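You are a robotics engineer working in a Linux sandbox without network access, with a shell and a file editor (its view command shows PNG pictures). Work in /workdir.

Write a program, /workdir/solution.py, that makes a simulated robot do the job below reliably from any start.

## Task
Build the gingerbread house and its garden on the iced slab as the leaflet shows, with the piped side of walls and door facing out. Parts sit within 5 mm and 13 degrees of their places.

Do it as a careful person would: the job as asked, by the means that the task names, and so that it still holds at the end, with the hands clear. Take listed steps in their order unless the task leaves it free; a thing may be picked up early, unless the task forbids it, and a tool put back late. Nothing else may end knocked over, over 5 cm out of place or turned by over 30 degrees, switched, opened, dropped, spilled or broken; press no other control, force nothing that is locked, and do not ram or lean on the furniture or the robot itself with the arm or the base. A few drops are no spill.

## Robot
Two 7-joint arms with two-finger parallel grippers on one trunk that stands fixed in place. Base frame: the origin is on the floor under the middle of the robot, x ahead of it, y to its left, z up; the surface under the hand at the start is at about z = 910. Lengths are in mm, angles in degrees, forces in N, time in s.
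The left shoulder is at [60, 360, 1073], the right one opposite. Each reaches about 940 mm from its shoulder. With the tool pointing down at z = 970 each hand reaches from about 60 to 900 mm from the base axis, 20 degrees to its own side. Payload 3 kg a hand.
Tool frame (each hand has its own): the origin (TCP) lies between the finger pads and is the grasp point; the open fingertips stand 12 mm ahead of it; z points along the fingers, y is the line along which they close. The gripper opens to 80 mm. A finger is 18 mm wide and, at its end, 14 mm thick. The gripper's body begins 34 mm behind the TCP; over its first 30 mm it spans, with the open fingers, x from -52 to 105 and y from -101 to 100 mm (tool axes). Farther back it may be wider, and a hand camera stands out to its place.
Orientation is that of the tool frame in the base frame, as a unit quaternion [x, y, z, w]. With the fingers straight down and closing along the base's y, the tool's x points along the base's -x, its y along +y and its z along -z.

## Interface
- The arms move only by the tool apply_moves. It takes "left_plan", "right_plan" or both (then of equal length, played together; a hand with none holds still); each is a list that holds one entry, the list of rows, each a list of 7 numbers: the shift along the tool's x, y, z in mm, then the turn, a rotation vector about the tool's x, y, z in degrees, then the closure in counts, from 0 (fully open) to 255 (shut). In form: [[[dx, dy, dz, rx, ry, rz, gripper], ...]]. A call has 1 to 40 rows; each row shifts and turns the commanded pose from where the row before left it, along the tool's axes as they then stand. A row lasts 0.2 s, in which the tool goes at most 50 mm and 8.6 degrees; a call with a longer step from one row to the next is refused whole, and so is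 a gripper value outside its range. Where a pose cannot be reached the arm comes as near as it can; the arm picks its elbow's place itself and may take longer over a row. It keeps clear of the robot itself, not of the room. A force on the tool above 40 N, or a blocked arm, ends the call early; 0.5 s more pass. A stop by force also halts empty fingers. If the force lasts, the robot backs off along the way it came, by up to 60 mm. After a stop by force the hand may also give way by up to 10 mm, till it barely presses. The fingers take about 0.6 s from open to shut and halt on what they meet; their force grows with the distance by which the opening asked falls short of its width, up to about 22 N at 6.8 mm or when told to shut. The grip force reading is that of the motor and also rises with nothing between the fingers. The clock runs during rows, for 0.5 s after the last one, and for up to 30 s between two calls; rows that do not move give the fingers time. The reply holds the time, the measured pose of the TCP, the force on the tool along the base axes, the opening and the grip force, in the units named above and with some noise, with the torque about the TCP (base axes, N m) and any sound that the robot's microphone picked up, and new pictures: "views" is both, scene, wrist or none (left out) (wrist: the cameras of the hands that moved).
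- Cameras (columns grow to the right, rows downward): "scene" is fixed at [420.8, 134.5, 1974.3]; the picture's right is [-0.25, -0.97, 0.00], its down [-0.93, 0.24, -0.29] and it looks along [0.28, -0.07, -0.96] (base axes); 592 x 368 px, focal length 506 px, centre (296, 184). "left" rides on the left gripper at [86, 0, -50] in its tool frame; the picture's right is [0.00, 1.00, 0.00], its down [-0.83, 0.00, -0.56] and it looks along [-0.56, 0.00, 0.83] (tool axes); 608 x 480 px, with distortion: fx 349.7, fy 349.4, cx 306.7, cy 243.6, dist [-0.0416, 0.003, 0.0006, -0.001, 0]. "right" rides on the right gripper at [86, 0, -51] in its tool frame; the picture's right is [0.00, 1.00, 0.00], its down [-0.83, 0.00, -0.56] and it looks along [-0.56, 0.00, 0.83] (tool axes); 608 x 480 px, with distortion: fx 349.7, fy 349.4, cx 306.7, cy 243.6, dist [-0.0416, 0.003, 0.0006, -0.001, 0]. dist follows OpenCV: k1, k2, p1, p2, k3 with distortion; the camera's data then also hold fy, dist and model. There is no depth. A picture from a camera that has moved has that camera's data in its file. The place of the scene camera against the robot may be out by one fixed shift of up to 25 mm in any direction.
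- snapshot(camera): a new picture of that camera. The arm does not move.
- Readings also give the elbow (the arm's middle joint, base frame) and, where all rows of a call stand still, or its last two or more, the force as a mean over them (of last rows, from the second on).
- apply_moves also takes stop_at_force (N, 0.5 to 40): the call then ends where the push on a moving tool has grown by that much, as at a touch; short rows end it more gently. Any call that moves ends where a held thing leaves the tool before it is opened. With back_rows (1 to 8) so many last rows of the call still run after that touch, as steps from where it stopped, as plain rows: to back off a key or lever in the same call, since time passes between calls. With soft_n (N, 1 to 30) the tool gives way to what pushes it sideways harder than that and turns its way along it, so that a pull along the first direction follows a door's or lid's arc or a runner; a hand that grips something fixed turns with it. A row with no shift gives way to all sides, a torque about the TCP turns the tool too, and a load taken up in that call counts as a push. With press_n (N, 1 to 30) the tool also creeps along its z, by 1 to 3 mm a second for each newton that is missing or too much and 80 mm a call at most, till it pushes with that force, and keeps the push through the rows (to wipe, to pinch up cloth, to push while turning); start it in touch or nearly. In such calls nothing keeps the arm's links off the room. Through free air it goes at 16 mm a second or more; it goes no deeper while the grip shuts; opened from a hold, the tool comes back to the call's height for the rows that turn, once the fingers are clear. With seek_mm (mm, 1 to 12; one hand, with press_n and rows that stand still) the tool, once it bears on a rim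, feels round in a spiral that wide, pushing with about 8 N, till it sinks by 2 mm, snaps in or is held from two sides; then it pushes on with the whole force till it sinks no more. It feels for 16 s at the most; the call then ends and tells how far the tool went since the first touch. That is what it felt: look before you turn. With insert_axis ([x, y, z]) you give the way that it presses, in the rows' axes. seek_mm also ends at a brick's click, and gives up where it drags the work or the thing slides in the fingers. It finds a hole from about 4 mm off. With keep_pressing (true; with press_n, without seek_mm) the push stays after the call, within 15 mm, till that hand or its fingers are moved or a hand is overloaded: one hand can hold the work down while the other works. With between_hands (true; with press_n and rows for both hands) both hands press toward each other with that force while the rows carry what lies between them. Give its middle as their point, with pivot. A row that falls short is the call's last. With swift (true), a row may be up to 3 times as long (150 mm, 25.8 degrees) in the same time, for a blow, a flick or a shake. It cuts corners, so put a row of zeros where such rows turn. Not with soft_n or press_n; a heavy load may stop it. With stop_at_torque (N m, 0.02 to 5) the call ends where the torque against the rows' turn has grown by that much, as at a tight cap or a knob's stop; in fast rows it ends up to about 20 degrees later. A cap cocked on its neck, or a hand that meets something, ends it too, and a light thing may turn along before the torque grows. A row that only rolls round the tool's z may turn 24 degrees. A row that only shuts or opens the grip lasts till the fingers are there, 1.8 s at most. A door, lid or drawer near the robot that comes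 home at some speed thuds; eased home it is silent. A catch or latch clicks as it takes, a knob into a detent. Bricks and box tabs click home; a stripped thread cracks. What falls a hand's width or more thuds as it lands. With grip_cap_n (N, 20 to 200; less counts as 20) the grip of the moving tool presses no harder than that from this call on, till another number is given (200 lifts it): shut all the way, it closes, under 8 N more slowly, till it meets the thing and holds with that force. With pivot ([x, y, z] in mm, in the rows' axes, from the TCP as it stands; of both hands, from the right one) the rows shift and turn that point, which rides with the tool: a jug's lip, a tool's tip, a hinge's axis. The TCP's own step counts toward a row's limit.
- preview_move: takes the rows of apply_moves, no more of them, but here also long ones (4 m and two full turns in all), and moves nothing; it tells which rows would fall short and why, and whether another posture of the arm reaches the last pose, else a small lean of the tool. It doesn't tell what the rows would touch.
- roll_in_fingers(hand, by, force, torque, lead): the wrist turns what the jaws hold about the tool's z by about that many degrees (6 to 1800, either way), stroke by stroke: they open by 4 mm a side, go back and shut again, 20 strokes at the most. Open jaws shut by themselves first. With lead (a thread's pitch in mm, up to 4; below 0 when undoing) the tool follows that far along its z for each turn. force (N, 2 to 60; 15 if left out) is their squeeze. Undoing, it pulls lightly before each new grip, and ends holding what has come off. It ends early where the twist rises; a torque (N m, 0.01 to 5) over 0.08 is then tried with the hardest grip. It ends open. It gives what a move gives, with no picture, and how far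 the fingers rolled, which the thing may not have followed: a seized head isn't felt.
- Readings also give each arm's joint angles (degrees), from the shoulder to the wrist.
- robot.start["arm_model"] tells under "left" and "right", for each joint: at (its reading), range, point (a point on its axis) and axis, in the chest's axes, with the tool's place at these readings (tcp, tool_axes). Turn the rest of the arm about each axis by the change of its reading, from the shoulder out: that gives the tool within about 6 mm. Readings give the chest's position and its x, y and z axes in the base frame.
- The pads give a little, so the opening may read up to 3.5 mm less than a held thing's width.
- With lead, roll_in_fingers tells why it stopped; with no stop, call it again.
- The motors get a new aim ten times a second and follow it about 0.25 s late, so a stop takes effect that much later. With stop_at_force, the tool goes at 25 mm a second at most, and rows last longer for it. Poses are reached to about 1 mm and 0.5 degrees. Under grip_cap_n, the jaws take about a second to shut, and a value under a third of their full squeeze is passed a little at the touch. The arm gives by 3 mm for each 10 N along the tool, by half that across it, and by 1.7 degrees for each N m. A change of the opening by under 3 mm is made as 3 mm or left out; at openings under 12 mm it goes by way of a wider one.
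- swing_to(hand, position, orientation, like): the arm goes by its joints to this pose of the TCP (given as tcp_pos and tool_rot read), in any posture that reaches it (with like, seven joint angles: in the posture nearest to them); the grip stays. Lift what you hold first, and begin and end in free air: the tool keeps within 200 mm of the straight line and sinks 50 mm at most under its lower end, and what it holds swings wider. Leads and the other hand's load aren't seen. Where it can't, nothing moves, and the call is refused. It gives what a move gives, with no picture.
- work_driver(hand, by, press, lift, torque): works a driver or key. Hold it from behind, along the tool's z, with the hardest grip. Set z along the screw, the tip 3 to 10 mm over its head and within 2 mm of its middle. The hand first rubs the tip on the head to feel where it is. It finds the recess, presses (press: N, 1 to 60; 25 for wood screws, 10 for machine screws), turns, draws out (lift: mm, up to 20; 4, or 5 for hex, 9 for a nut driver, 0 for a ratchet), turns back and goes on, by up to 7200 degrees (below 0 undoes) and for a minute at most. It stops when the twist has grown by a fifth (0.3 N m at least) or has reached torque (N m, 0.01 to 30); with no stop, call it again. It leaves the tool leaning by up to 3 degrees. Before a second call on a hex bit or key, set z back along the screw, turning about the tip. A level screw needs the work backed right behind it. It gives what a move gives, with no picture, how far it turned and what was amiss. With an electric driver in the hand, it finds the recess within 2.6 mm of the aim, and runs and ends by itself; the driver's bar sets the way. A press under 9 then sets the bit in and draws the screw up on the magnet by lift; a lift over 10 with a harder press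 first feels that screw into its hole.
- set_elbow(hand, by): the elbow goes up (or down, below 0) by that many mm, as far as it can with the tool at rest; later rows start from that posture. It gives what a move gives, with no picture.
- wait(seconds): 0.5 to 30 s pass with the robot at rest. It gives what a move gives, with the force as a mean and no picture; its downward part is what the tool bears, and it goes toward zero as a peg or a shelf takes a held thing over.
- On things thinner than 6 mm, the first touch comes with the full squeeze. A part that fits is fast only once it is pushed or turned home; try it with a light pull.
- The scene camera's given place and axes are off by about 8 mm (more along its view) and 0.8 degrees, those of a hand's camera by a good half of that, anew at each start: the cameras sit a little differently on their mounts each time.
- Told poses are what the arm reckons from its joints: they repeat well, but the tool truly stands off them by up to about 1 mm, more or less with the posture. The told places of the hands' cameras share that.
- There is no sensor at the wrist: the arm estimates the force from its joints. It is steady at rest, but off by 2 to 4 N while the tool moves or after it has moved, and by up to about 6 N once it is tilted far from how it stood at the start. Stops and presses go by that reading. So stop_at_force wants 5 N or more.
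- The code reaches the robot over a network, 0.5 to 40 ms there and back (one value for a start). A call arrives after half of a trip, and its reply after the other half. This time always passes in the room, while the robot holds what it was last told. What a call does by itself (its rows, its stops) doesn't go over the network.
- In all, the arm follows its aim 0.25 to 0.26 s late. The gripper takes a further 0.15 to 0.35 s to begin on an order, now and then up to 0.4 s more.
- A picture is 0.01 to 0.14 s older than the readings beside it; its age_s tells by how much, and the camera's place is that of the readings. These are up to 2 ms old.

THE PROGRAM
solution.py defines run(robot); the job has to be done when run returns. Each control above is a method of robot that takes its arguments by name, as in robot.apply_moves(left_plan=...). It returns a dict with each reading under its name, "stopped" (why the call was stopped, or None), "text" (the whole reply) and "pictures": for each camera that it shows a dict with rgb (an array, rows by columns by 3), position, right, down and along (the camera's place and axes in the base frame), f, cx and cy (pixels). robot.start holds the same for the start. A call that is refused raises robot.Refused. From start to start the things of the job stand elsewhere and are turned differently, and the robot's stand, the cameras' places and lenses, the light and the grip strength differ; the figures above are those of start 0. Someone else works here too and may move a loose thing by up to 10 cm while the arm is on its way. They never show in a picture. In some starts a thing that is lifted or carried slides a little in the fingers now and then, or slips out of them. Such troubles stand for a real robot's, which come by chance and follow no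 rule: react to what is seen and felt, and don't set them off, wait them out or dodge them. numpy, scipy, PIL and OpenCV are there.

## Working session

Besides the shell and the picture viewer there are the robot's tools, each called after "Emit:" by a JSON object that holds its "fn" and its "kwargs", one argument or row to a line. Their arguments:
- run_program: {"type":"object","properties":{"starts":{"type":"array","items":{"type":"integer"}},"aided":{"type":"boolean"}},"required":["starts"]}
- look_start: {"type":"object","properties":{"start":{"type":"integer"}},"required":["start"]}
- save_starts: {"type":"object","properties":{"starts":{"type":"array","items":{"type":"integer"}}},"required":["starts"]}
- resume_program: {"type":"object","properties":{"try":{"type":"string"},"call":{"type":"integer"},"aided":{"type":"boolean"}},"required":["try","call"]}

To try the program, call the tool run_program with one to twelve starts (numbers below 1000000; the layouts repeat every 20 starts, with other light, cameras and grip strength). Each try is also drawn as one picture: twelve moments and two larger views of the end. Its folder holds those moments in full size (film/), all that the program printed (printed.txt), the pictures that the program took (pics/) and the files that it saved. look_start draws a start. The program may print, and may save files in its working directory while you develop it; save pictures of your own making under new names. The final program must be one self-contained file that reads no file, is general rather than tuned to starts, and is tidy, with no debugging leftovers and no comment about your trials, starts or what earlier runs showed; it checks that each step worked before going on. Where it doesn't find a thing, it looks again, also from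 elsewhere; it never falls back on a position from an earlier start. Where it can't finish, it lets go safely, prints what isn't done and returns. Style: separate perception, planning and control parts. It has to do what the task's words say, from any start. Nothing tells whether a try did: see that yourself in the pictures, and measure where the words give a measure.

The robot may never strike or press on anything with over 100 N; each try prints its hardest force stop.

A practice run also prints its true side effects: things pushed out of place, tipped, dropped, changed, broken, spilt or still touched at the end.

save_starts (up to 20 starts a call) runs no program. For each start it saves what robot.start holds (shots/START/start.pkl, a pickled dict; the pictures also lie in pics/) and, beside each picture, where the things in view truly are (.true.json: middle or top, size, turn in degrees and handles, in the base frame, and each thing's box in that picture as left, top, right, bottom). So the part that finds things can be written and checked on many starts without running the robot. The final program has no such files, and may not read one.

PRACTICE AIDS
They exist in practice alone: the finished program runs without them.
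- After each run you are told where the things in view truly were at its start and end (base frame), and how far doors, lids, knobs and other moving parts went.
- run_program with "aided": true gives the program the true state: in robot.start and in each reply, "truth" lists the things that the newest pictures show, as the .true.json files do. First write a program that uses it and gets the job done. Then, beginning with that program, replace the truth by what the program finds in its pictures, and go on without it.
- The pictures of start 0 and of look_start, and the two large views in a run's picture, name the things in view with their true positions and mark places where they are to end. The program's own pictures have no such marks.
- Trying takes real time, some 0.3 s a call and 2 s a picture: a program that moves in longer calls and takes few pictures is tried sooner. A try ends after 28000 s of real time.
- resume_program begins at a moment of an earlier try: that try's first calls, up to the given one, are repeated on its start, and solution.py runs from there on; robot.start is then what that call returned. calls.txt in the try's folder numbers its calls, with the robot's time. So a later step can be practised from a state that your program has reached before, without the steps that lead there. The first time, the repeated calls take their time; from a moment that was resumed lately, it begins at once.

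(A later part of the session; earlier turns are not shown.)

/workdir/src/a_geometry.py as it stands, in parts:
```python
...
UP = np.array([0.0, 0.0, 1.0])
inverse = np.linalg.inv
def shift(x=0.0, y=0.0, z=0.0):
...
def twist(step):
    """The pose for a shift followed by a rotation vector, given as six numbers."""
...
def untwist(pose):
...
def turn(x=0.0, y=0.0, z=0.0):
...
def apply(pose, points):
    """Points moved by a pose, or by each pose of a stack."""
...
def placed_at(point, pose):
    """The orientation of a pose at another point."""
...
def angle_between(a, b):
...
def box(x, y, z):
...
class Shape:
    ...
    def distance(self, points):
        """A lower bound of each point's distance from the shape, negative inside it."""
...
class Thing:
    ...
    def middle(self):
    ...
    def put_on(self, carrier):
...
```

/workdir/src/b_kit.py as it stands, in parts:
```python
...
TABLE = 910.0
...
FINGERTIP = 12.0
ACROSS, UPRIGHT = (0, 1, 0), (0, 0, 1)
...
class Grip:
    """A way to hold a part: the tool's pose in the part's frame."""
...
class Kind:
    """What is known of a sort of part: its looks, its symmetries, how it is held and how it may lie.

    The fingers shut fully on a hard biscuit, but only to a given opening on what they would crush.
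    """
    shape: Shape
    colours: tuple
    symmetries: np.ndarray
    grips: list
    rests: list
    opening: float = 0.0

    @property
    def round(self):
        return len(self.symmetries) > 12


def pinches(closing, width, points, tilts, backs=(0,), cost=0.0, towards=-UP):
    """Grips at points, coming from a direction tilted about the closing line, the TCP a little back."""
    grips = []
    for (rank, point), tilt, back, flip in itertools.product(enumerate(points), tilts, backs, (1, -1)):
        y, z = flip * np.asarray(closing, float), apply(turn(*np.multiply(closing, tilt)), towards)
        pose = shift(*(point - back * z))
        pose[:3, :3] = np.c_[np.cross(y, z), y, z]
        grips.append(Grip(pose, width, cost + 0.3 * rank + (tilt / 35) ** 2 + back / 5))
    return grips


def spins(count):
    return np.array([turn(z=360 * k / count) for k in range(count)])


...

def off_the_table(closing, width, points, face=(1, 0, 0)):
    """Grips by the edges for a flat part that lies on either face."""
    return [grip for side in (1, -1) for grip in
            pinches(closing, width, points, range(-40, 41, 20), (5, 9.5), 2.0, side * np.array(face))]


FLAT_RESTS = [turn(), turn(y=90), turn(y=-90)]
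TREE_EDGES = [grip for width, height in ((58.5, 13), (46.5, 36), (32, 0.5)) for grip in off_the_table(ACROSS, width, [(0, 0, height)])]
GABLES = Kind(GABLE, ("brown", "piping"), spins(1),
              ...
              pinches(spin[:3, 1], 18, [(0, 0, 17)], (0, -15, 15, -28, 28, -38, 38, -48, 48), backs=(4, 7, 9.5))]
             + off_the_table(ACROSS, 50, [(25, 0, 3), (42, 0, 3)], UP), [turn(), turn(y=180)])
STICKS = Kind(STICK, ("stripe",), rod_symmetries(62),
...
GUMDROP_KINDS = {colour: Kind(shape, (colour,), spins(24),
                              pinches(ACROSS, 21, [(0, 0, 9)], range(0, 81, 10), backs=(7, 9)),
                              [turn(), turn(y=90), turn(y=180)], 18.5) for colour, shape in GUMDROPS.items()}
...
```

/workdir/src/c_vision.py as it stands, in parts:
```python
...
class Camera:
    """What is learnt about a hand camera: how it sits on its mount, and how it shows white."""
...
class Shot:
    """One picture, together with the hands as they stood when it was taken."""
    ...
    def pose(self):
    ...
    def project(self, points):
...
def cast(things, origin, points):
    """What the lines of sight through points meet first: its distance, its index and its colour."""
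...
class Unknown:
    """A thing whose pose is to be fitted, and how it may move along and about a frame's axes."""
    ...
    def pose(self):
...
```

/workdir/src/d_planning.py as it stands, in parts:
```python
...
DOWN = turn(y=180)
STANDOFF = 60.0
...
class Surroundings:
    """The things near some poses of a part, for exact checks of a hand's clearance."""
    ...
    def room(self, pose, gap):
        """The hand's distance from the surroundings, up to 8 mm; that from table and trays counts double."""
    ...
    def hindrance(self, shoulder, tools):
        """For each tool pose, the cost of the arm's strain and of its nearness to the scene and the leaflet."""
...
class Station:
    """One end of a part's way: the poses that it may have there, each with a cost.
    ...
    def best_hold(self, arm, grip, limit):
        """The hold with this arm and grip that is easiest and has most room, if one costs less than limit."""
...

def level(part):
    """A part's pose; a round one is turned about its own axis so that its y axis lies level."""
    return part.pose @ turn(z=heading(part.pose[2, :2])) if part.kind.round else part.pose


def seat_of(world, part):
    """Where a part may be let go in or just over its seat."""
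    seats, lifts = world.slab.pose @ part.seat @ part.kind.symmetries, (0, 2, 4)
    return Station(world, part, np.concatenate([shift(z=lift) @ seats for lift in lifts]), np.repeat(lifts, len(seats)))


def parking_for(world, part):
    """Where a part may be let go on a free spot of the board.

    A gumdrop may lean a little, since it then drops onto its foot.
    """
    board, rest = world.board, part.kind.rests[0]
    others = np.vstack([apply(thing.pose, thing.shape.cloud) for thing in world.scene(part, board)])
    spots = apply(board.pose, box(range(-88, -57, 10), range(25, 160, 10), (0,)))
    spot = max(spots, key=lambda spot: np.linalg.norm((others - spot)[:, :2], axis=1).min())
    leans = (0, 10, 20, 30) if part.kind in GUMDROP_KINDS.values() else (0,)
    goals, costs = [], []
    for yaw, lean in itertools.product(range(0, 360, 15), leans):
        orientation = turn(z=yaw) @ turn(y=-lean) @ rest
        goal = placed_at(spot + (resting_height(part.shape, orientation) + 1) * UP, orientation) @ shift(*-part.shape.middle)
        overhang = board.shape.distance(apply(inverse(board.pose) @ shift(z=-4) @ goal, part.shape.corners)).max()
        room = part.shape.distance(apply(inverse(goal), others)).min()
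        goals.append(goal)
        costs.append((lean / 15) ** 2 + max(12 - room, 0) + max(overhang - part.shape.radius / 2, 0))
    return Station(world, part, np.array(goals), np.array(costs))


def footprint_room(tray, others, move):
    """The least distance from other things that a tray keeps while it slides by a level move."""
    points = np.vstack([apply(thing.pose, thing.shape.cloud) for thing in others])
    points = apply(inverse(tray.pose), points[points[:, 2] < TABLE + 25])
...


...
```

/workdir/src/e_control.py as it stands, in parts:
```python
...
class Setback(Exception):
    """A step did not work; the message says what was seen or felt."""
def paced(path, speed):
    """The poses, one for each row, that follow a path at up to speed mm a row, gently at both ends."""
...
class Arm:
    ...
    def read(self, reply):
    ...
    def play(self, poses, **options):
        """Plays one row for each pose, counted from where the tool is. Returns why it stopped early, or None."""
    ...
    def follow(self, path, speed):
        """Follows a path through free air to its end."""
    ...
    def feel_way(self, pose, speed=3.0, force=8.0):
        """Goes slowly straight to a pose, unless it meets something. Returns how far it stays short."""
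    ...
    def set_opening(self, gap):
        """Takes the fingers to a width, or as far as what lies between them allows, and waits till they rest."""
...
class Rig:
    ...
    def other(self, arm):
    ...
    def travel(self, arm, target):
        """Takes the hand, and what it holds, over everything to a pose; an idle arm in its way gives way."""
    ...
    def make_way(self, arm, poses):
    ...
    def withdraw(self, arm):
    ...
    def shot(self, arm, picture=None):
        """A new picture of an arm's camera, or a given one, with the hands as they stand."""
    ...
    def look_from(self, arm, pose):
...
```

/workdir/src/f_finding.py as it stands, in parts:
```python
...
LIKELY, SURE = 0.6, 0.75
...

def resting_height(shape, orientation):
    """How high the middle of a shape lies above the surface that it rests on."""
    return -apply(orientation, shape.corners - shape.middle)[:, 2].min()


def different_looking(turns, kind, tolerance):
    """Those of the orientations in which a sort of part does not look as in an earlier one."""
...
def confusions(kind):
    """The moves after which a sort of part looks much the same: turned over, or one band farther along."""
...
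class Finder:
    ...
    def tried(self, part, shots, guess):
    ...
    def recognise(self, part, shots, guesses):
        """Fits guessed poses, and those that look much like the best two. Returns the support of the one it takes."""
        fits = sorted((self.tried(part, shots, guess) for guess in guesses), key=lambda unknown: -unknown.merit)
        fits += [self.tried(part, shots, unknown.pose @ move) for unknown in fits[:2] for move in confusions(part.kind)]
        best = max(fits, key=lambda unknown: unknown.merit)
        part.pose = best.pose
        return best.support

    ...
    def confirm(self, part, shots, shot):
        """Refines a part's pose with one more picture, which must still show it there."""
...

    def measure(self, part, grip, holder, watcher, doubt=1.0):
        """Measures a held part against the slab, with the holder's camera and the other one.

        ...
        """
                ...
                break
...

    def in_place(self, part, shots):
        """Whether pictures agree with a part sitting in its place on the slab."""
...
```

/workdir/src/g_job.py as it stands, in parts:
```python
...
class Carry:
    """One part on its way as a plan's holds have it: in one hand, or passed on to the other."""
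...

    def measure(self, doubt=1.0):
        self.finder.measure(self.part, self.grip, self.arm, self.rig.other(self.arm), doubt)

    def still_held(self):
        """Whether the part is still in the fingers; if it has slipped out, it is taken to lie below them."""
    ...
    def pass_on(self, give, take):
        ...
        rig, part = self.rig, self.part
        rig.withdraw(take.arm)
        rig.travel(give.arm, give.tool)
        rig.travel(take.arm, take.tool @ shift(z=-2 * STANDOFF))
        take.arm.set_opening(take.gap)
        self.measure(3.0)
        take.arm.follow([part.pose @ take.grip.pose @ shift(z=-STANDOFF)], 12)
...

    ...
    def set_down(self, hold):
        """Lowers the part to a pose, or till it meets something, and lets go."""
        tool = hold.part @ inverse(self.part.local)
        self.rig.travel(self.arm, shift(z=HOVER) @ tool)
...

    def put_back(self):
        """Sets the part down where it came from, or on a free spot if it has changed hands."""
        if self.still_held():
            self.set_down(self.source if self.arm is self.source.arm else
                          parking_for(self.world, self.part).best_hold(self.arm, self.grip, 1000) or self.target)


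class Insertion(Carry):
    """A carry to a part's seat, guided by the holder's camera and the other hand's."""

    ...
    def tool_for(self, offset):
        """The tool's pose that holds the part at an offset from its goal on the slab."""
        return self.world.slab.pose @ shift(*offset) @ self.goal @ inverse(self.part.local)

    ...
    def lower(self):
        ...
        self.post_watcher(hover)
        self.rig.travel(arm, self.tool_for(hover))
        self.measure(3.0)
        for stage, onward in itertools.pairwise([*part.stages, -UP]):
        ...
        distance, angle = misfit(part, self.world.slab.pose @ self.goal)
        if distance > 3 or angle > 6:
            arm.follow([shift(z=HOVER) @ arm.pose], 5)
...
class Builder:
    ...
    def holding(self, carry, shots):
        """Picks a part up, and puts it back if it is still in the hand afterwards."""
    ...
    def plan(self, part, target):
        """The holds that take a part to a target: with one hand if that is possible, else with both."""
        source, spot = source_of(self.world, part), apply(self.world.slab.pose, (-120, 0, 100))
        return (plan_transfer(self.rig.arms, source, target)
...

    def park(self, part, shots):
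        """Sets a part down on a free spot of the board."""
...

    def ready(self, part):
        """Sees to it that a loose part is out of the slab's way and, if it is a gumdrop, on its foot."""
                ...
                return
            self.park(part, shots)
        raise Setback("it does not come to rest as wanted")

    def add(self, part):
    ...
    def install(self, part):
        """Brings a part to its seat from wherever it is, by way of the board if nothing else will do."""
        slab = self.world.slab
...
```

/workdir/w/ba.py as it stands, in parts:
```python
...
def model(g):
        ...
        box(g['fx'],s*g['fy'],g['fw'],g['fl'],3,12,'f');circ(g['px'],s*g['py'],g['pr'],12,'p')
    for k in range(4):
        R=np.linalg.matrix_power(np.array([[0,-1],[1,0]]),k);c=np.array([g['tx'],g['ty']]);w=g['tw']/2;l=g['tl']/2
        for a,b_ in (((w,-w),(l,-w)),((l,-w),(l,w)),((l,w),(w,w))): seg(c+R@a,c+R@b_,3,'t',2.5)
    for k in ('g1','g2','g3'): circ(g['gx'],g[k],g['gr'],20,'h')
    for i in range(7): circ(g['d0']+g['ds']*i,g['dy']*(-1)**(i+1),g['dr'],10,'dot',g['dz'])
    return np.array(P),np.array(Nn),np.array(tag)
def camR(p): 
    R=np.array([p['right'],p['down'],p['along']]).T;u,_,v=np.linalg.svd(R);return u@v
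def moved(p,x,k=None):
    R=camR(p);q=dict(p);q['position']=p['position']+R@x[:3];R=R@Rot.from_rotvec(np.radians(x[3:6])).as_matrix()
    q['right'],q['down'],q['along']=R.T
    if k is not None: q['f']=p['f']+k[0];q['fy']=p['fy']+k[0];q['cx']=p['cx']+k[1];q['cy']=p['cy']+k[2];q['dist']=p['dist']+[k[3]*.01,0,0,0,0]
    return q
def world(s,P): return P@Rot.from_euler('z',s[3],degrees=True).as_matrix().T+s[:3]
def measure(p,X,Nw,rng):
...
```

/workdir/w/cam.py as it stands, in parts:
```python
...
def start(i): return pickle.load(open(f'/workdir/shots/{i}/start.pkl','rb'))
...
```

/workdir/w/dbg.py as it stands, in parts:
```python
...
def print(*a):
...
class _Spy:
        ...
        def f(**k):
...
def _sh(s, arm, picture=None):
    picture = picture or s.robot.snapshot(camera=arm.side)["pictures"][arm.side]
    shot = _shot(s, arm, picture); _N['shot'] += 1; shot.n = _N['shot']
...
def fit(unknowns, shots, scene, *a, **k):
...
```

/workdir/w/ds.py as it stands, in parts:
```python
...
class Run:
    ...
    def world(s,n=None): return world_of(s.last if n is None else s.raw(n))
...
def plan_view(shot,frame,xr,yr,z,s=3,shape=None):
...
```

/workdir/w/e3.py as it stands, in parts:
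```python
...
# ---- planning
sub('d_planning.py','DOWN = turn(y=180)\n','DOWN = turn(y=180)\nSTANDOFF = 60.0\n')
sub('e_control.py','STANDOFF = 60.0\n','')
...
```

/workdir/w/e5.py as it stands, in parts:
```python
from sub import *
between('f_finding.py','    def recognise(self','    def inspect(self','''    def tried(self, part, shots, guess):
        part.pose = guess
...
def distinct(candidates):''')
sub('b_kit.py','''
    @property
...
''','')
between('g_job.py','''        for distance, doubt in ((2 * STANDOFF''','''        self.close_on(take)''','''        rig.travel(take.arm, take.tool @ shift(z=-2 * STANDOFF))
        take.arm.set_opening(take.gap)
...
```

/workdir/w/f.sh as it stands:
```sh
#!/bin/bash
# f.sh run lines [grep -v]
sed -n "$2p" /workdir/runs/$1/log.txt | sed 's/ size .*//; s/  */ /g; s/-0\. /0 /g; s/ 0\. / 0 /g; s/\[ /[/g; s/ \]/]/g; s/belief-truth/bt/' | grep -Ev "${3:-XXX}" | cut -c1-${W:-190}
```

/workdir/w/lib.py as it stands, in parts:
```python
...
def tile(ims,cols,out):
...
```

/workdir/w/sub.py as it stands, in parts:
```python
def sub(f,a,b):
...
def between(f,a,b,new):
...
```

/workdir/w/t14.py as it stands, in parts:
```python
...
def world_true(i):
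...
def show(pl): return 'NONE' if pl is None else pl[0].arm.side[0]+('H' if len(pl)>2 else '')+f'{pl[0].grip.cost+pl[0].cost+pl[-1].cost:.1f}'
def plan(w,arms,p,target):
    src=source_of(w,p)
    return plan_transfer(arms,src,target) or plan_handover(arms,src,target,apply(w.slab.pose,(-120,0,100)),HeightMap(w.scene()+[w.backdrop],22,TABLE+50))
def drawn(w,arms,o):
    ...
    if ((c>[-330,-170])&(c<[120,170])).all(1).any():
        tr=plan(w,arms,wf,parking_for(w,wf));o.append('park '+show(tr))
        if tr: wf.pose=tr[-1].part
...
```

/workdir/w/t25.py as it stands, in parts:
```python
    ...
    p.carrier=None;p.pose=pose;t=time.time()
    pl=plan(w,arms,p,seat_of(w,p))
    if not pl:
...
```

View /workdir/pics/v.png

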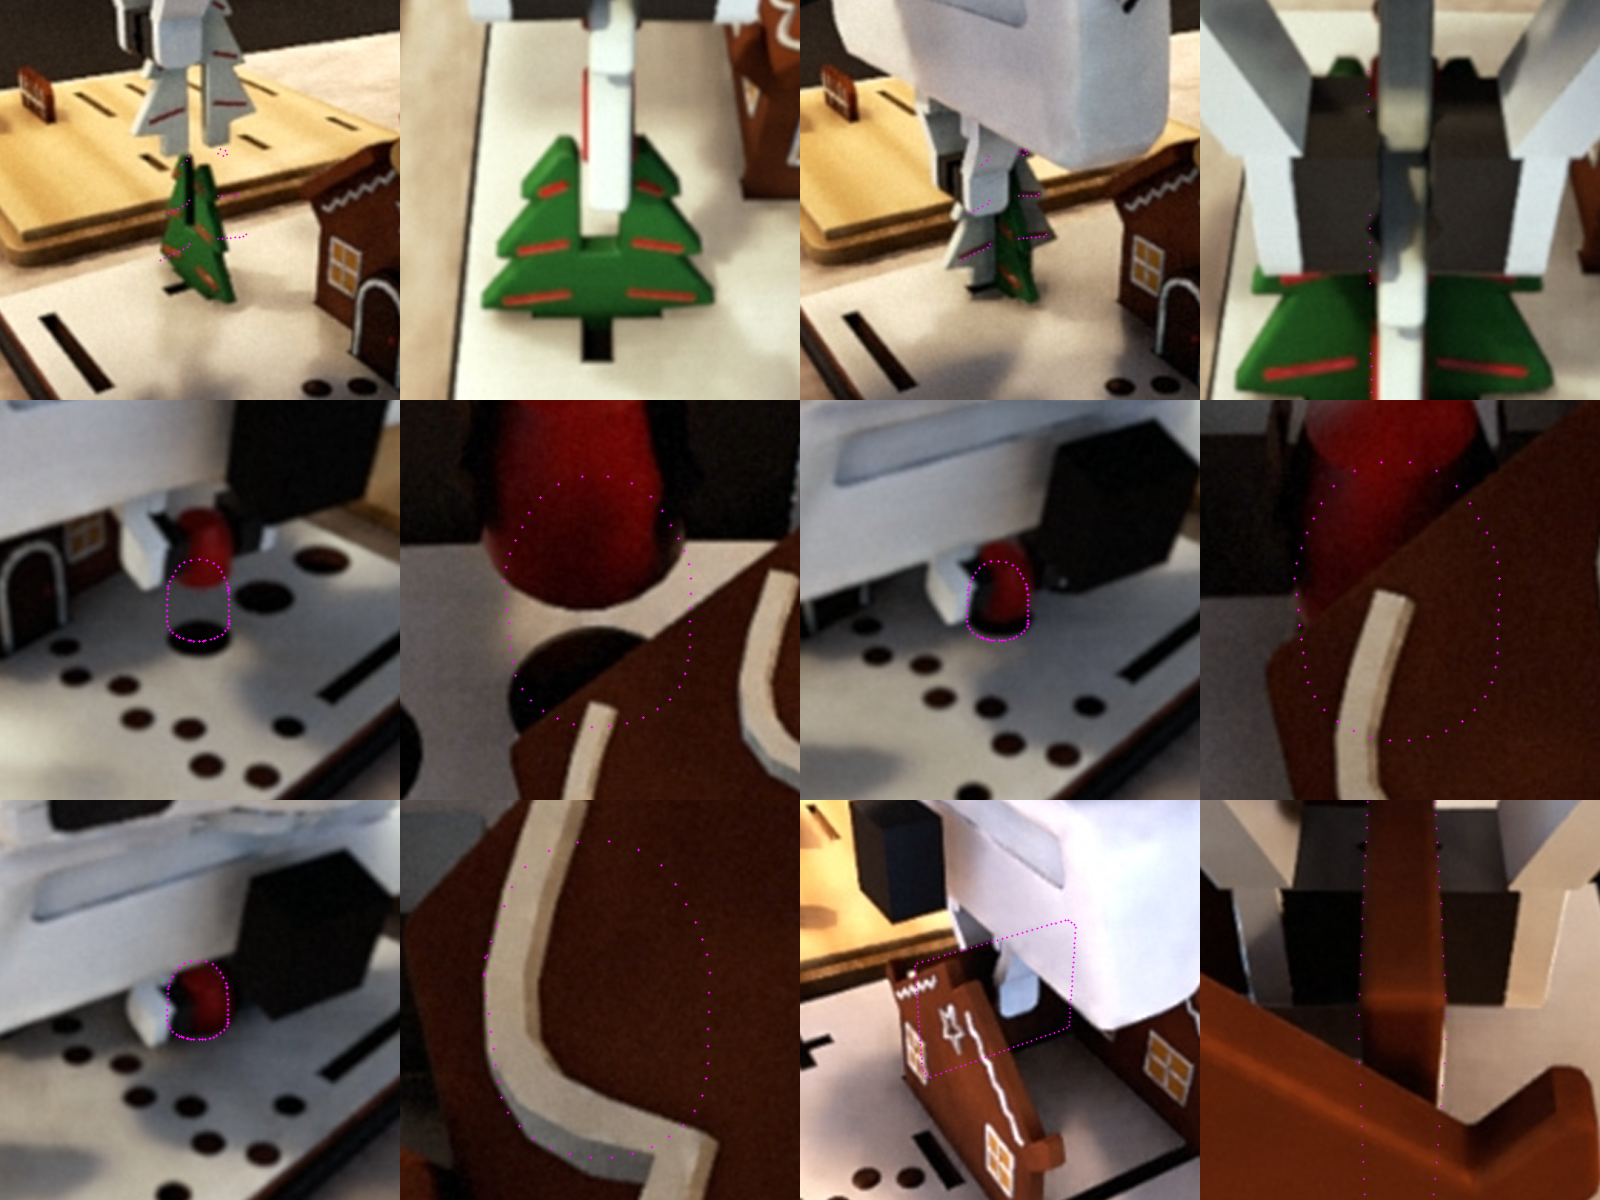

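```bash
cd /workdir/w; cat > t26.py <<'E'
from t14 import *
ims=[]
for i in range(20):
    st=start(i);sh=Shot(st['pictures']['scene'],Camera())
    im=plan_view(sh,np.eye(4),(200,1050),(-700,700),TABLE,.22) if 0 else None
    a=np.arange(700,-700,-4.4);b=np.arange(1050,200,-4.4);A,B=np.meshgrid(a,b)
    uv=sh.project(np.dstack([B,A,A*0+TABLE])).astype('f4')
    im=np.uint8(cv2.remap(sh.rgb,uv[...,0],uv[...,1],cv2.INTER_LINEAR))[:,:,::-1].copy()
    for x in (300,400): cv2.line(im,(0,int((1050-x)/4.4)),(400,int((1050-x)/4.4)),(255,255,0),1)
    cv2.putText(im,str(i),(3,14),0,.5,(0,255,0),2);ims.append(im)
tile(ims,4,'../pics/v.png')
E
python t26.py
```

```text
(no output)
```

View /workdir/pics/v.png

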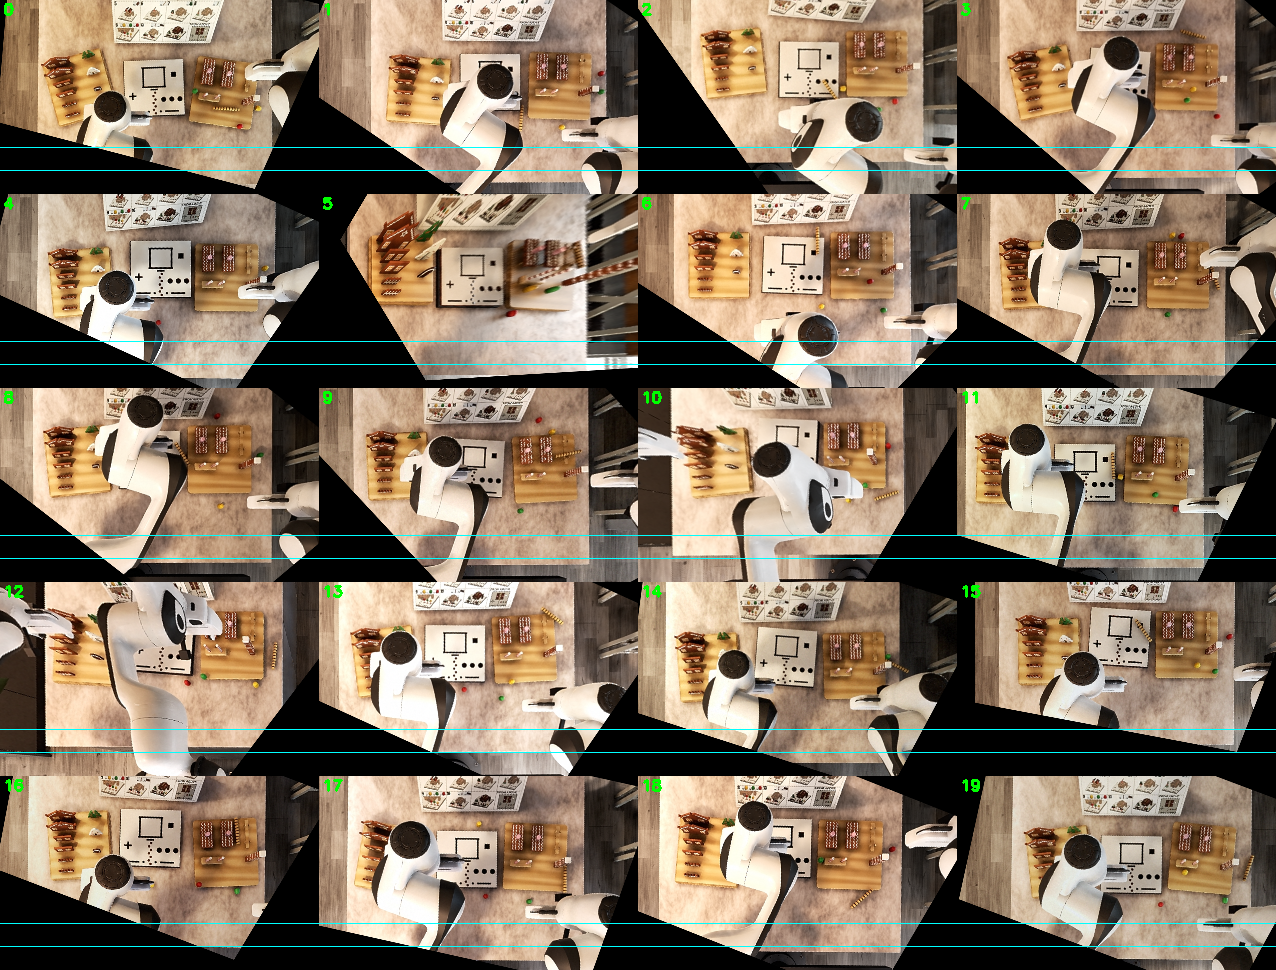

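```bash
cd /workdir/w
cat > e6.py <<'E'
from sub import *
between('f_finding.py','    def measure(self','    def in_place(self','''    def measure(self, part, grip, holder, watcher, doubt):
        """Measures a held part against the slab, with the holder's camera and the other one.

        The pads leave it free only to slide and turn between them, by about doubt mm and degrees;
        a larger slide is believed only if it explains much more. Returns whether the part was seen.
        """
        shots, slab, scene = [self.rig.shot(watcher), self.rig.shot(holder)], self.world.slab, self.world.scene()
        before = twist(untwist(part.local @ grip.pose) * [1, 0, 1, 0, 1, 0]) @ inverse(grip.pose)
        slab_before, best = slab.pose, None
        for x, z, angle in [(0, 0, 0), *box((0, -8, 8), (0, 8), (0, -15, 15))]:
            part.local, slab.pose = twist([x, 0, z, 0, angle, 0]) @ before, slab_before
            if best:
                doubt = 3.0
                fit([Unknown(part, [8, 0, 8, 0, 15, 0], holder.pose)], shots[:1], scene, (12, 8, 4))
            held = Unknown(part, [doubt, 0.5, doubt, 0.6, 1.5 * doubt, 0.6], holder.pose)
            ground = Unknown(slab, [1, 1, 0, 0, 0, 0.3], slab.pose)
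            support = fit([held, ground], shots, scene, (8, 4, 2.5, 2))
            if not best or (support > LIKELY and held.matched > best[0].matched + 10):
                best = held, ground
            if best[0].support > SURE or best[0].expected - best[0].matched < 15:
                break
        held, ground = best
        if ground.refuted:
            part.local, slab.pose = before, slab_before
            raise Setback("the slab is no longer where it was")
        part.pose, slab.pose = held.pose, ground.pose
        return not held.refuted

''')
sub('f_finding.py','''        fits = sorted((self.tried(part, shots, guess) for guess in guesses), key=lambda unknown: -unknown.merit)
        fits += [self.tried(part, shots, unknown.pose @ move) for unknown in fits[:2] for move in confusions(part.kind)]
        best = max(fits, key=lambda unknown: unknown.merit)
        part.pose = best.pose
''','''        best = max((self.tried(part, shots, guess) for guess in guesses), key=lambda unknown: unknown.merit)
        for _ in range(3):
            rival = max((self.tried(part, shots, best.pose @ move) for move in confusions(part.kind)),
                        key=lambda unknown: unknown.merit)
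            if rival.merit < best.merit + 5:
                break
            best = rival
        part.pose = best.pose
''')
sub('f_finding.py','and those that look much like the best two.','and those that look much like the best.')
sub('b_kit.py','pinches(ACROSS, 21, [(0, 0, 9)], range(0, 81, 10), backs=(7, 9)),','pinches(ACROSS, 21, [(0, 0, 10), (0, 0, 13)], range(0, 81, 10), backs=(7, 9))\n                              + pinches(ACROSS, 21, [(0, 0, 10)], (0, 20, 40, 60), (7, 9), towards=UP),')
sub('d_planning.py','part.kind.symmetries, (0, 2, 4)','part.kind.symmetries, (0, 2, 4, 6)')
between('d_planning.py','def parking_for(','def footprint_room(','''def settled(part, pose, trays):
    """A part's pose after it has sunk straight onto the tray or the table under its middle."""
    above = np.r_[apply(pose, part.shape.middle)[:2], TABLE + 100]
    surface = max(above[2] - cast(trays, above, above - UP[None])[0][0], TABLE)
    return shift(z=surface - apply(pose, part.shape.corners)[:, 2].min()) @ pose


def clearance(part, pose, things):
    """The least distance of a part at a pose from things, leaving out what it merely rests on."""
    points = apply(shift(z=3) @ pose, part.shape.cloud)
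    return min((thing.shape.distance(apply(inverse(thing.pose), points)).min() for thing in things
                if np.linalg.norm(thing.middle - points[0]) < thing.shape.radius + 2 * part.shape.radius + 15), default=15)


def parking_for(world, part, rest, on_table=True):
    """Where a part may be let go lying in a given way: on a free spot of the board, or of the table before the slab.

    A gumdrop may lean a little, since it then drops onto its foot.
    """
    others = [thing for thing in world.scene(part) if thing is not world.board]
    points = np.vstack([apply(thing.pose, thing.shape.cloud) for thing in others])
    zones = [apply(world.board.pose, box(range(-88, -57, 10), range(25, 160, 10), (0,)))] * int(part.shape.radius < 60)
    zones += [box((430,), range(y, y + 200, 20), (TABLE,)) for y in (-200, 0) if on_table]
    leans = (0, 10, 20, 30) if part.kind in GUMDROP_KINDS.values() else (0,)
    goals, costs = [], []
    for spots in zones:
        spot = max(spots, key=lambda spot: np.linalg.norm((points - spot)[:, :2], axis=1).min())
        for yaw, lean in itertools.product(range(0, 360, 15), leans):
            goal = placed_at(spot, turn(z=yaw) @ turn(y=-lean) @ rest) @ shift(*-part.shape.middle)
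            goals.append(shift(z=1) @ settled(part, goal, [world.board]))
            costs.append((lean / 15) ** 2 + max(12 - clearance(part, goals[-1], others), 0)
                         + max(3 - clearance(part, goals[-1], [world.board]), 0) * 5)
    return Station(world, part, np.array(goals), np.array(costs))


def ease_of_taking(arms, world, part, pose):
    """A measure of how many good holds there would be on a part at a pose."""
    source = Station(world, part, pose @ part.kind.symmetries[::1 + 5 * part.kind.round], 0, pose)
    holds = filter(None, (source.best_hold(arm, grip, 10) for arm, grip in itertools.product(arms, part.kind.grips)))
    return np.log(0.01 + sum(1 / (1 + hold.cost) for hold in holds))


def plan_drag(arms, world, part):
    """The arm, tool pose and level move with which shut fingertips, bearing on a part, drag it into the open."""
    others, cloud, options = world.scene(part), apply(part.pose, part.shape.cloud), []
    least, span = min(clearance(part, part.pose, others), 2) - 1, np.linalg.norm(part.middle - world.slab.middle)
    for way, length in itertools.product(spins(12)[:, :3, 0], (30, 60, 100, 150)):
        end = settled(part, shift(*length * way) @ level(part), [world.slab, world.rack, world.board])
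        passed = [shift(*step * way) @ part.pose for step in range(5, length, 10)]
        inwards = np.linalg.norm(apply(end, part.shape.middle) - world.slab.middle) < max(span + 10, 280)
        if inwards and all(clearance(part, pose, others) > least for pose in [end, *passed]):
            options.append((length / 100 - ease_of_taking(arms, world, part, end), length * way))
    top = np.r_[part.middle[:2], cloud[np.linalg.norm((cloud - part.middle)[:, :2], axis=1) < 10, 2].max()]
    tools = np.array([shift(*top) @ spin @ turn(y=180 - tilt) @ shift(-9 * np.sign(tilt), 0, -FINGERTIP)
                      for tilt in (0, -20, 20, -40) for spin in spins(24)])
    for _, move in sorted(options, key=lambda option: option[0]):
        around = Surroundings(world, part, np.array([part.pose, shift(*move) @ part.pose]))
        costs = np.array([around.hindrance(arm.shoulder, tools) + around.hindrance(arm.shoulder, shift(*move) @ tools)
                          for arm in arms]) + np.arange(len(tools)) // 24
        for a, t in zip(*np.unravel_index(np.argsort(costs, None), costs.shape)):
            steps = [*np.linspace(0, 1, 6)[:, None] * move, 30 * UP, 60 * UP, move + 30 * UP]
            if costs[a, t] < 20 and all(around.room(shift(*step) @ tools[t], 0) > 3 for step in steps):
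                return arms[a], tools[t], move
    return None


''')
sub('g_job.py','''    def measure(self, doubt=1.0):
        self.finder.measure(self.part, self.grip, self.arm, self.rig.other(self.arm), doubt)
''','''    @property
    def in_hand(self):
        """The part's pose in the tool frame. A gumdrop's slight tilt is left out, as it drops onto its foot anyway."""
        planned, local = inverse(self.grip.pose), self.part.local
        slight = self.part.kind in GUMDROP_KINDS.values() and angle_between(planned[:3, 2], local[:3, 2]) < 12
        return placed_at(local[:3, 3], planned) if slight else local

    def measure(self, doubt=0.4):
        return self.finder.measure(self.part, self.grip, self.arm, self.rig.other(self.arm), doubt)

    def find_in_hand(self):
        if not self.measure(3.0):
            raise Setback("it is not seen in the fingers")
''')
sub('g_job.py','''        take.arm.set_opening(take.gap)
        self.measure(3.0)''','''        take.arm.set_opening(take.gap)
        self.find_in_hand()''')
sub('g_job.py','''        self.rig.travel(arm, self.tool_for(hover))
        self.measure(3.0)''','''        self.rig.travel(arm, self.tool_for(hover))
        self.find_in_hand()''')
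sub('g_job.py','''        rig.withdraw(take.arm)

    def let_go(self, hold):
        hold.arm.set_opening(hold.gap)
''','''        rig.travel(take.arm, placed_at((450, np.sign(take.arm.shoulder[1]) * 200, TABLE + 100), DOWN))

    def let_go(self, hold):
        """Opens the fingers, at first only so far that the part can come to rest between them, and draws them back."""
        for gap in (min(hold.grip.width + 5, hold.gap), hold.gap):
            hold.arm.set_opening(gap)
''')
sub('g_job.py','tool = hold.part @ inverse(self.part.local)','tool = hold.part @ inverse(self.in_hand)')
sub('g_job.py','self.goal @ inverse(self.part.local)','self.goal @ inverse(self.in_hand)')
sub('g_job.py','if distance > 3 or angle > 6:','if distance > 3 or np.radians(angle) * part.shape.radius > 6:')
between('g_job.py','''        if self.still_held():
            self.set_down(self.source''','''class Insertion''','''        if self.still_held():
            spots = (parking_for(self.world, self.part, rest) for rest in self.part.kind.rests[::-1])
            holds = filter(None, (spot.best_hold(self.arm, self.grip, 100) for spot in spots))
            self.set_down(self.source if self.arm is self.source.arm else next(holds, self.target))


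''')
between('g_job.py','    def park(self','    def ready(self','''    def rearrange(self, part, shots, on_table=True):
        """Makes a part easier to take: sets it down on a free spot, or else drags it into the open."""
        rests = [rest for rest in part.kind.rests if resting_height(part.shape, rest) < 15]
        plan = next(filter(None, (self.plan(part, parking_for(self.world, part, rest, on_table)) for rest in rests)), None)
        if plan:
            carry = Carry(self.finder, part, plan)
            with self.holding(carry, shots):
                carry.set_down(carry.target)
        else:
            self.drag(part, shots)

    def drag(self, part, shots):
        """Drags a part under the shut fingertips, which bear only very lightly on a soft one."""
        plan = plan_drag(self.rig.arms, self.world, part)
        if not plan:
            raise Setback("no hand can take it as it lies")
        arm, tool, move = plan
        self.rig.make_way(arm, shift(*move) @ tool)
        self.finder.confirm(part, shots, self.rig.look_from(arm, shift(z=STANDOFF) @ tool))
        arm.set_opening(0)
        arm.follow([shift(z=10) @ tool], 10)
        arm.feel_way(shift(z=-1.2 if part.opening else -3) @ tool)
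        part.put_on(None)
        part.pose = shift(*move) @ part.pose
        arm.play(paced([arm.pose, shift(*move) @ arm.pose], 6), stop_at_force=15)
        arm.follow([shift(z=30) @ arm.pose], 10)

''')
sub('g_job.py','''                return
            self.park(part, shots)
        raise Setback("it does not come''','''                return
            self.rearrange(part, shots, on_table=False)
        raise Setback("it does not come''')
sub('g_job.py','self.park(part, shots)','self.rearrange(part, shots)')
sub('g_job.py','by way of the board if nothing else will do','in several goes if it lies awkwardly')
sub('g_job.py','(-120, 0, 100)','(-200, 0, 100)')
sub('d_planning.py','''def level(part):''','''def resting_height(shape, orientation):
    """How high the middle of a shape lies above the surface that it rests on."""
    return -apply(orientation, shape.corners - shape.middle)[:, 2].min()


def level(part):''') if 0 else None
E
python e6.py; sed -i 's/parking_for(w,wf)/parking_for(w,wf,wf.kind.rests[0],False)/; s/(-120,0,100)/(-200,0,100)/' t14.py
python - <<'E'
s=open('t25.py').read()
i=s.index("    pl=plan(w")
s=s[:i]+'''    o=[]
    for k in range(4):
        pl=plan(w,arms,p,seat_of(w,p))
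        if pl: o.append(show(pl));break
        for rest in [r for r in p.kind.rests if resting_height(p.shape,r)<15]:
            pl=plan(w,arms,p,parking_for(w,p,rest))
            if pl: o.append('park:'+show(pl)+str(pl[-1].part[:2,3].round()));p.pose=shift(z=-1)@pl[-1].part;break
        else:
            d=plan_drag(arms,w,p)
            if not d: o.append('STUCK');break
            o.append(f'drag:{d[0].side[0]}{d[2][:2].round()}');p.pose=settled(p,shift(*d[2])@p.pose,[w.slab,w.rack,w.board])
    else: o.append('LOOP')
    print(p.name,i,apply(inverse(w.slab.pose),c).round(),*o,f'{time.time()-t:.0f}s',flush=True)
'''
open('t25.py','w').write(s)
E
export OMP_NUM_THREADS=1; (timeout 560 python t25.py 1 'plain' 'left side' chimney door 'right roof' > o1.txt 2>&1 &) ; timeout 560 python t25.py 2 'green tree' 'white tree' 'red' 'right fence' 'left stick' wafer > o2.txt 2>&1; sleep 10; cat o1.txt o2.txt
```

```text
plain gable 9 [68. 72.  4.] lH6.5 1s
plain gable 10 [74. 98.  4.] lH6.1 1s
plain gable 4 [149. 164. -14.] drag:l[ 15. -26.] park:l7.3[418.  45.] rH6.6 9s
plain gable 15 [ 1. 51.  4.] lH5.9 1s
plain gable 17 [59. 85.  4.] park:lH6.6[418. -45.] rH6.2 3s
plain gable 14 [17. 98.  4.] lH6.2 1s
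left side wall 18 [  7. 333.   6.] park:lH5.7[ 444. -124.] rH6.1 4s
left side wall 16 [ 93. 305.   6.] lH9.1 1s
left side wall 6 [ 59. 329.   6.] park:l5.6[416. 136.] rH7.3 2s
left side wall 13 [ 52. 110.   4.] park:lH6.9[ 444. -224.] rH7.1 3s
left side wall 0 [ -5. 106.   4.] lH6.7 1s
left side wall 14 [22. 93.  4.] park:lH6.9[ 416. -176.] rH7.5 4s
chimney 12 [  31. -317.    5.] rH3.5 1s
chimney 1 [ -24. -408.    5.] rH4.1 1s
chimney 14 [   9. -116.   11.] lH4.7 0s
chimney 5 [-33. -95.  11.] lH3.8 1s
chimney 2 [   3. -221.    5.] drag:r[-60.   0.] r5.6 2s
chimney 8 [ -43. -346.    5.] rH3.1 0s
door 2 [-117.  -16.    4.] rH7.1 3s
door 9 [-66. 118.   4.] park:l6.8[454. 154.] park:l7.2[452. 148.] park:l7.2[452. 148.] park:l7.2[452. 148.] LOOP 16s
door 16 [-89.  28.   4.] drag:l[-52.  30.] lH7.6 28s
door 3 [-36. 122.   4.] drag:l[-87.  50.] park:l5.1[452. 168.] park:l7.5[452. 168.] park:l7.5[452. 168.] LOOP 36s
door 15 [ 6. 12.  4.] STUCK 11s
door 3 [-54. 115.   4.] park:l8.5[452. 168.] park:l7.5[452. 168.] park:l7.5[452. 168.] park:l7.5[452. 168.] LOOP 17s
right roof panel 4 [  40. -256.    6.] rH4.7 9s
right roof panel 4 [  25. -171.    6.] rH5.2 5s
right roof panel 12 [  96. -126.   -6.] rH3.9 10s
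green tree 16 [-47.  78.   4.] STUCK 11s
green tree 17 [-118.  127.    4.] lH4.8 2s
green tree 2 [ 38. 205.   6.] lH5.8 1s
green tree 11 [-56.  70.   4.] STUCK 11s
green tree 19 [-107.   88.    4.] lH6.5 2s
green tree 3 [-47. 235.   6.] lH6.0 1s
white tree 13 [-219.    1.  -14.] rH7.8 1s
white tree 0 [-151.  120.    4.] lH7.0 2s
white tree 10 [-43. 275.   6.] park:l5.7[464. 160.] rH8.4 4s
white tree 6 [-123.   29.    4.] drag:l[  -0. -150.] rH4.5 13s
white tree 2 [ 20. 123.   4.] drag:l[87. 50.] park:l7.3[464. 160.] rH8.4 14s
white tree 10 [-149.   60.    4.] drag:l[-87. -50.] rH6.9 13s
red gumdrop 3 [-175. -237.   -7.] r13.2 1s
red gumdrop 18 [ -96. -312.    5.] park:r5.4[ 561. -275.] r12.3 10s
red gumdrop 8 [-132. -152.   -7.] drag:l[-100.    0.] r14.5 13s
red gumdrop 10 [ -17. -209.    5.] park:r4.5[ 637. -338.] r11.9 9s
red gumdrop 3 [-103. -109.   11.] park:r3.2[ 589. -382.] r12.5 9s
red gumdrop 10 [  -9. -230.    5.] drag:r[-52.  30.] r11.6 14s
right fence 17 [-151.  288.    6.] lH5.0 2s
right fence 4 [-212.   98.  -14.] lH6.0 1s
right fence 6 [-135.  273.    6.] lH5.0 1s
right fence 1 [-149.   38.    4.] park:r6.4[ 579. -420.] rH7.5 4s
right fence 14 [-139.  270.    6.] lH5.1 1s
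right fence 16 [-107.  207.    6.] lH5.0 1s
left stick 8 [-111.   -1.    5.] r8.5 0s
left stick 10 [-154.  -18.    5.] rH5.0 1s
left stick 14 [-112.    6.    5.] r9.1 0s
left stick 0 [-147. -168.   -1.] r7.7 0s
left stick 12 [-59. -71.   5.] STUCK 4s
left stick 16 [ -46. -129.    5.] r7.6 0s
wafer roll 7 [ -14. -337.    1.] r8.4 2s
wafer roll 11 [  85. -235.    1.] r12.4 2s
wafer roll 11 [  23. -277.    1.] r13.9 2s
wafer roll 5 [ -50. -345.    1.] r9.0 2s
wafer roll 6 [  53. -225.    1.] drag:r[60.  0.] r12.3 14s
wafer roll 5 [ -29. -379.    1.] r9.0 2s
```

```bash
cd /workdir/w; cat > e7.py <<'E'
from sub import *
between('b_kit.py','def off_the_table(','FLAT_RESTS =','''def off_the_table(closing, width, points, face=(1, 0, 0)):
    """Grips by the edges for a flat part that lies on either face; the shallower ones stop just short of the table."""
    return [Grip(shift(*depth * towards) @ grip.pose @ tip_towards(grip.pose, towards), width, grip.cost)
            for towards, depth in itertools.product(np.multiply(face, [[1], [-1]]), (2.3, 6))
            for grip in pinches(closing, width, points, range(-45, 46, 15), cost=3.0, towards=towards)]


''')
sub('b_kit.py','''def spins(count):''','''def tip_towards(pose, direction):
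    """The shift of a tool that brings the fingertips' foremost edge in a direction to where the TCP was."""
    return shift(-9 * np.sign(np.round(pose[:3, 0] @ direction, 3)), 0, -FINGERTIP)


def spins(count):''')
sub('b_kit.py','[(25, 0, 3), (42, 0, 3)], UP)','[(25, 0, 3.5), (42, 0, 3.5)], UP)')
between('d_planning.py','    top = np.r_[part.middle[:2]','    for _, move in sorted','''    spots = (part.middle + box(*[np.array([0, -0.4, 0.4]) * part.shape.radius] * 2, (0,)))[:, :2]
    under = [cloud[np.linalg.norm(cloud[:, :2] - spot, axis=1) < 5] for spot in spots]
    tops = [np.r_[points[:, :2].mean(0), points[:, 2].max()] for points in under if len(points) > 3]
    tools = np.array([shift(*top) @ spin @ lean @ tip_towards(lean, -UP) for top in tops
                      for lean in (turn(y=180), turn(y=200), turn(y=160), turn(y=220)) for spin in spins(12)])
''')
sub('d_planning.py','np.arange(len(tools)) // 24','np.arange(len(tools)) / 50')
E
python e7.py; cat > t27.py <<'E'
from t14 import *
for i in map(int,sys.argv[1:]):
    w,arms=world_true(i);drawn(w,arms,[])
    for p in w.parts:
        if p.home is None or 'roof' in p.name or 'door' in p.name:
            pl=plan(w,arms,p,seat_of(w,p))
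            if pl:
                h=pl[-1];T=inverse(w.slab.pose)@h.tool
                print(i,p.name,show(pl),f'g{h.grip.cost:.1f} pick {pl[0].cost:.1f} put {h.cost:.1f} gap {h.gap} lift {(inverse(w.slab.pose)@h.part)[2,3]-p.seat[2,3]:.0f}',h.grip.pose[:3,3],'x',T[:3,0],'z',T[:3,2])
            else: print(i,p.name,'NONE',apply(inverse(w.board.pose),p.middle),(inverse(w.board.pose)@p.pose)[:3,2],plan_drag(arms,w,p))
        p.carrier=w.slab;p.local=p.seat
E
export OMP_NUM_THREADS=1; (timeout 560 python t25.py 1 door 'green tree' 'left side' 'plain' > o1.txt 2>&1 &) ; python t27.py 0 3 13; sleep 200; cat o1.txt
```

```text
0 door l4.2 g3.0 pick 0.2 put 1.0 gap 50 lift 0 [-7.5  0.  27. ] x [ 0.97 -0.    0.26] z [ 0.26 -0.   -0.97]
0 right roof panel r1.8 g1.6 pick 0.0 put 0.2 gap 36 lift 0 [-0.   -1.81 23.76] x [-0.   -0.92 -0.38] z [-0.    0.38 -0.92]
0 left roof panel r5.1 g3.1 pick 1.2 put 0.8 gap 36 lift 0 [-5.85  0.   24.49] x [0.79 0.38 0.49] z [ 0.62 -0.48 -0.62]
0 wafer roll r9.2 g2.1 pick 0.1 put 6.9 gap 31 lift 4 [-9.  0. 44.] x [-1. -0. -0.] z [ 0.  0. -1.]
0 red gumdrop r5.6 g2.2 pick 0.0 put 3.4 gap 39 lift 2 [ 1.56  0.   21.86] x [ 0.95 -0.25  0.17] z [ 0.17 -0.04 -0.98]
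0 green gumdrop r4.4 g2.2 pick 0.0 put 2.2 gap 39 lift 2 [ 1.56  0.   21.86] x [-0.49 -0.85 -0.17] z [ 0.09  0.15 -0.98]
0 yellow gumdrop r2.6 g2.1 pick 0.0 put 0.5 gap 39 lift 0 [ 0.  0. 22.] x [-0.71 -0.71  0.  ] z [ 0.  0. -1.]
3 door l4.3 g3.0 pick 0.2 put 1.1 gap 50 lift 0 [-7.5  0.  27. ] x [ 0.97 -0.    0.26] z [ 0.26 -0.   -0.97]
3 right roof panel r1.7 g1.6 pick 0.0 put 0.1 gap 36 lift 0 [ 0.91 -1.57 23.76] x [ 0.48 -0.82 -0.31] z [ 0.13  0.41 -0.9 ]
3 left roof panel r3.6 g1.6 pick 0.0 put 2.0 gap 36 lift 0 [-0.91 -1.57 23.76] x [-0.48 -0.82  0.31] z [ 0.13 -0.41 -0.9 ]
3 wafer roll r22.5 g2.0 pick 12.5 put 8.0 gap 31 lift 6 [-8.69  0.   58.33] x [-0.97 -0.   -0.26] z [ 0.26 -0.   -0.97]
3 red gumdrop r5.6 g2.2 pick 0.0 put 3.4 gap 39 lift 2 [ 1.56  0.   21.86] x [ 0.95 -0.25  0.17] z [ 0.17 -0.04 -0.98]
3 green gumdrop r4.5 g2.2 pick 0.0 put 2.3 gap 39 lift 2 [ 1.56  0.   21.86] x [-0.49 -0.85 -0.17] z [ 0.09  0.15 -0.98]
3 yellow gumdrop r2.6 g2.1 pick 0.0 put 0.5 gap 39 lift 0 [ 0.  0. 22.] x [-0.71 -0.71  0.  ] z [ 0.  0. -1.]
13 door l4.4 g3.0 pick 0.3 put 1.1 gap 50 lift 0 [-7.5  0.  27. ] x [0.97 0.   0.26] z [ 0.26  0.   -0.97]
13 right roof panel r2.8 g1.6 pick 0.4 put 0.8 gap 36 lift 0 [ 0.91 -1.57 23.76] x [ 0.48 -0.82 -0.31] z [ 0.13  0.41 -0.9 ]
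13 left roof panel l7.5 g3.1 pick 2.9 put 1.5 gap 36 lift 0 [ 5.07 -2.92 24.49] x [-0.68 -0.06 -0.73] z [ 0.53 -0.72 -0.44]
13 wafer roll r15.1 g3.2 pick 3.6 put 8.2 gap 31 lift 6 [-8.69  0.   82.33] x [-0.97 -0.   -0.26] z [ 0.26 -0.   -0.97]
13 red gumdrop r6.2 g2.2 pick 0.0 put 4.0 gap 39 lift 2 [ 1.56  0.   21.86] x [ 0.95 -0.25  0.17] z [ 0.17 -0.04 -0.98]
13 green gumdrop r4.7 g2.2 pick 0.0 put 2.5 gap 39 lift 2 [ 1.56  0.   21.86] x [-0.49 -0.85 -0.17] z [ 0.09  0.15 -0.98]
13 yellow gumdrop r2.6 g2.1 pick 0.0 put 0.5 gap 39 lift 0 [ 0.  0. 22.] x [-0.71 -0.71  0.  ] z [ 0.  0. -1.]
door 9 [-55. 116.   4.] lH7.2 3s
door 19 [-110.   57.    4.] lH6.9 3s
door 16 [-90. -20.   4.] drag:l[  -0. -100.] rH6.8 29s
door 12 [-47.  87.   4.] drag:r[-75. 130.] lH6.8 26s
door 15 [-89. -34.   4.] rH5.5 3s
door 1 [ 32. 105.   4.] drag:l[-50.  87.] lH6.3 27s
green tree 11 [-27. 108.   4.] l9.5 1s
green tree 5 [-48. 128.   4.] lH6.8 1s
green tree 3 [-64. 177.   6.] lH4.7 3s
green tree 5 [-96.  50.   4.] r8.5 1s
green tree 7 [-88.  50.   4.] r8.9 1s
green tree 10 [ 45. 125.   4.] drag:l[-100.    0.] r9.7 12s
left side wall 9 [-130.  219.    6.] lH4.6 2s
left side wall 4 [-71. 121.   4.] lH9.0 1s
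left side wall 11 [-7. 98.  4.] park:lH5.5[ 444. -104.] rH4.6 6s
left side wall 14 [  7. 325.   6.] lH6.5 1s
left side wall 12 [-55. 195.   6.] rH9.7 1s
left side wall 13 [15. 90.  4.] park:l5.6[430. 152.] rH6.0 3s
plain gable 13 [43. 64.  4.] lH6.8 1s
plain gable 19 [36. 85.  4.] lH4.5 1s
plain gable 15 [206. 119. -14.] drag:l[ -75. -130.] rH7.3 8s
plain gable 14 [ 12. 101.   4.] lH5.3 1s
plain gable 5 [42. 77.  4.] lH5.1 1s
plain gable 9 [220. 152. -14.] drag:l[-60.   0.] lH13.9 10s
```

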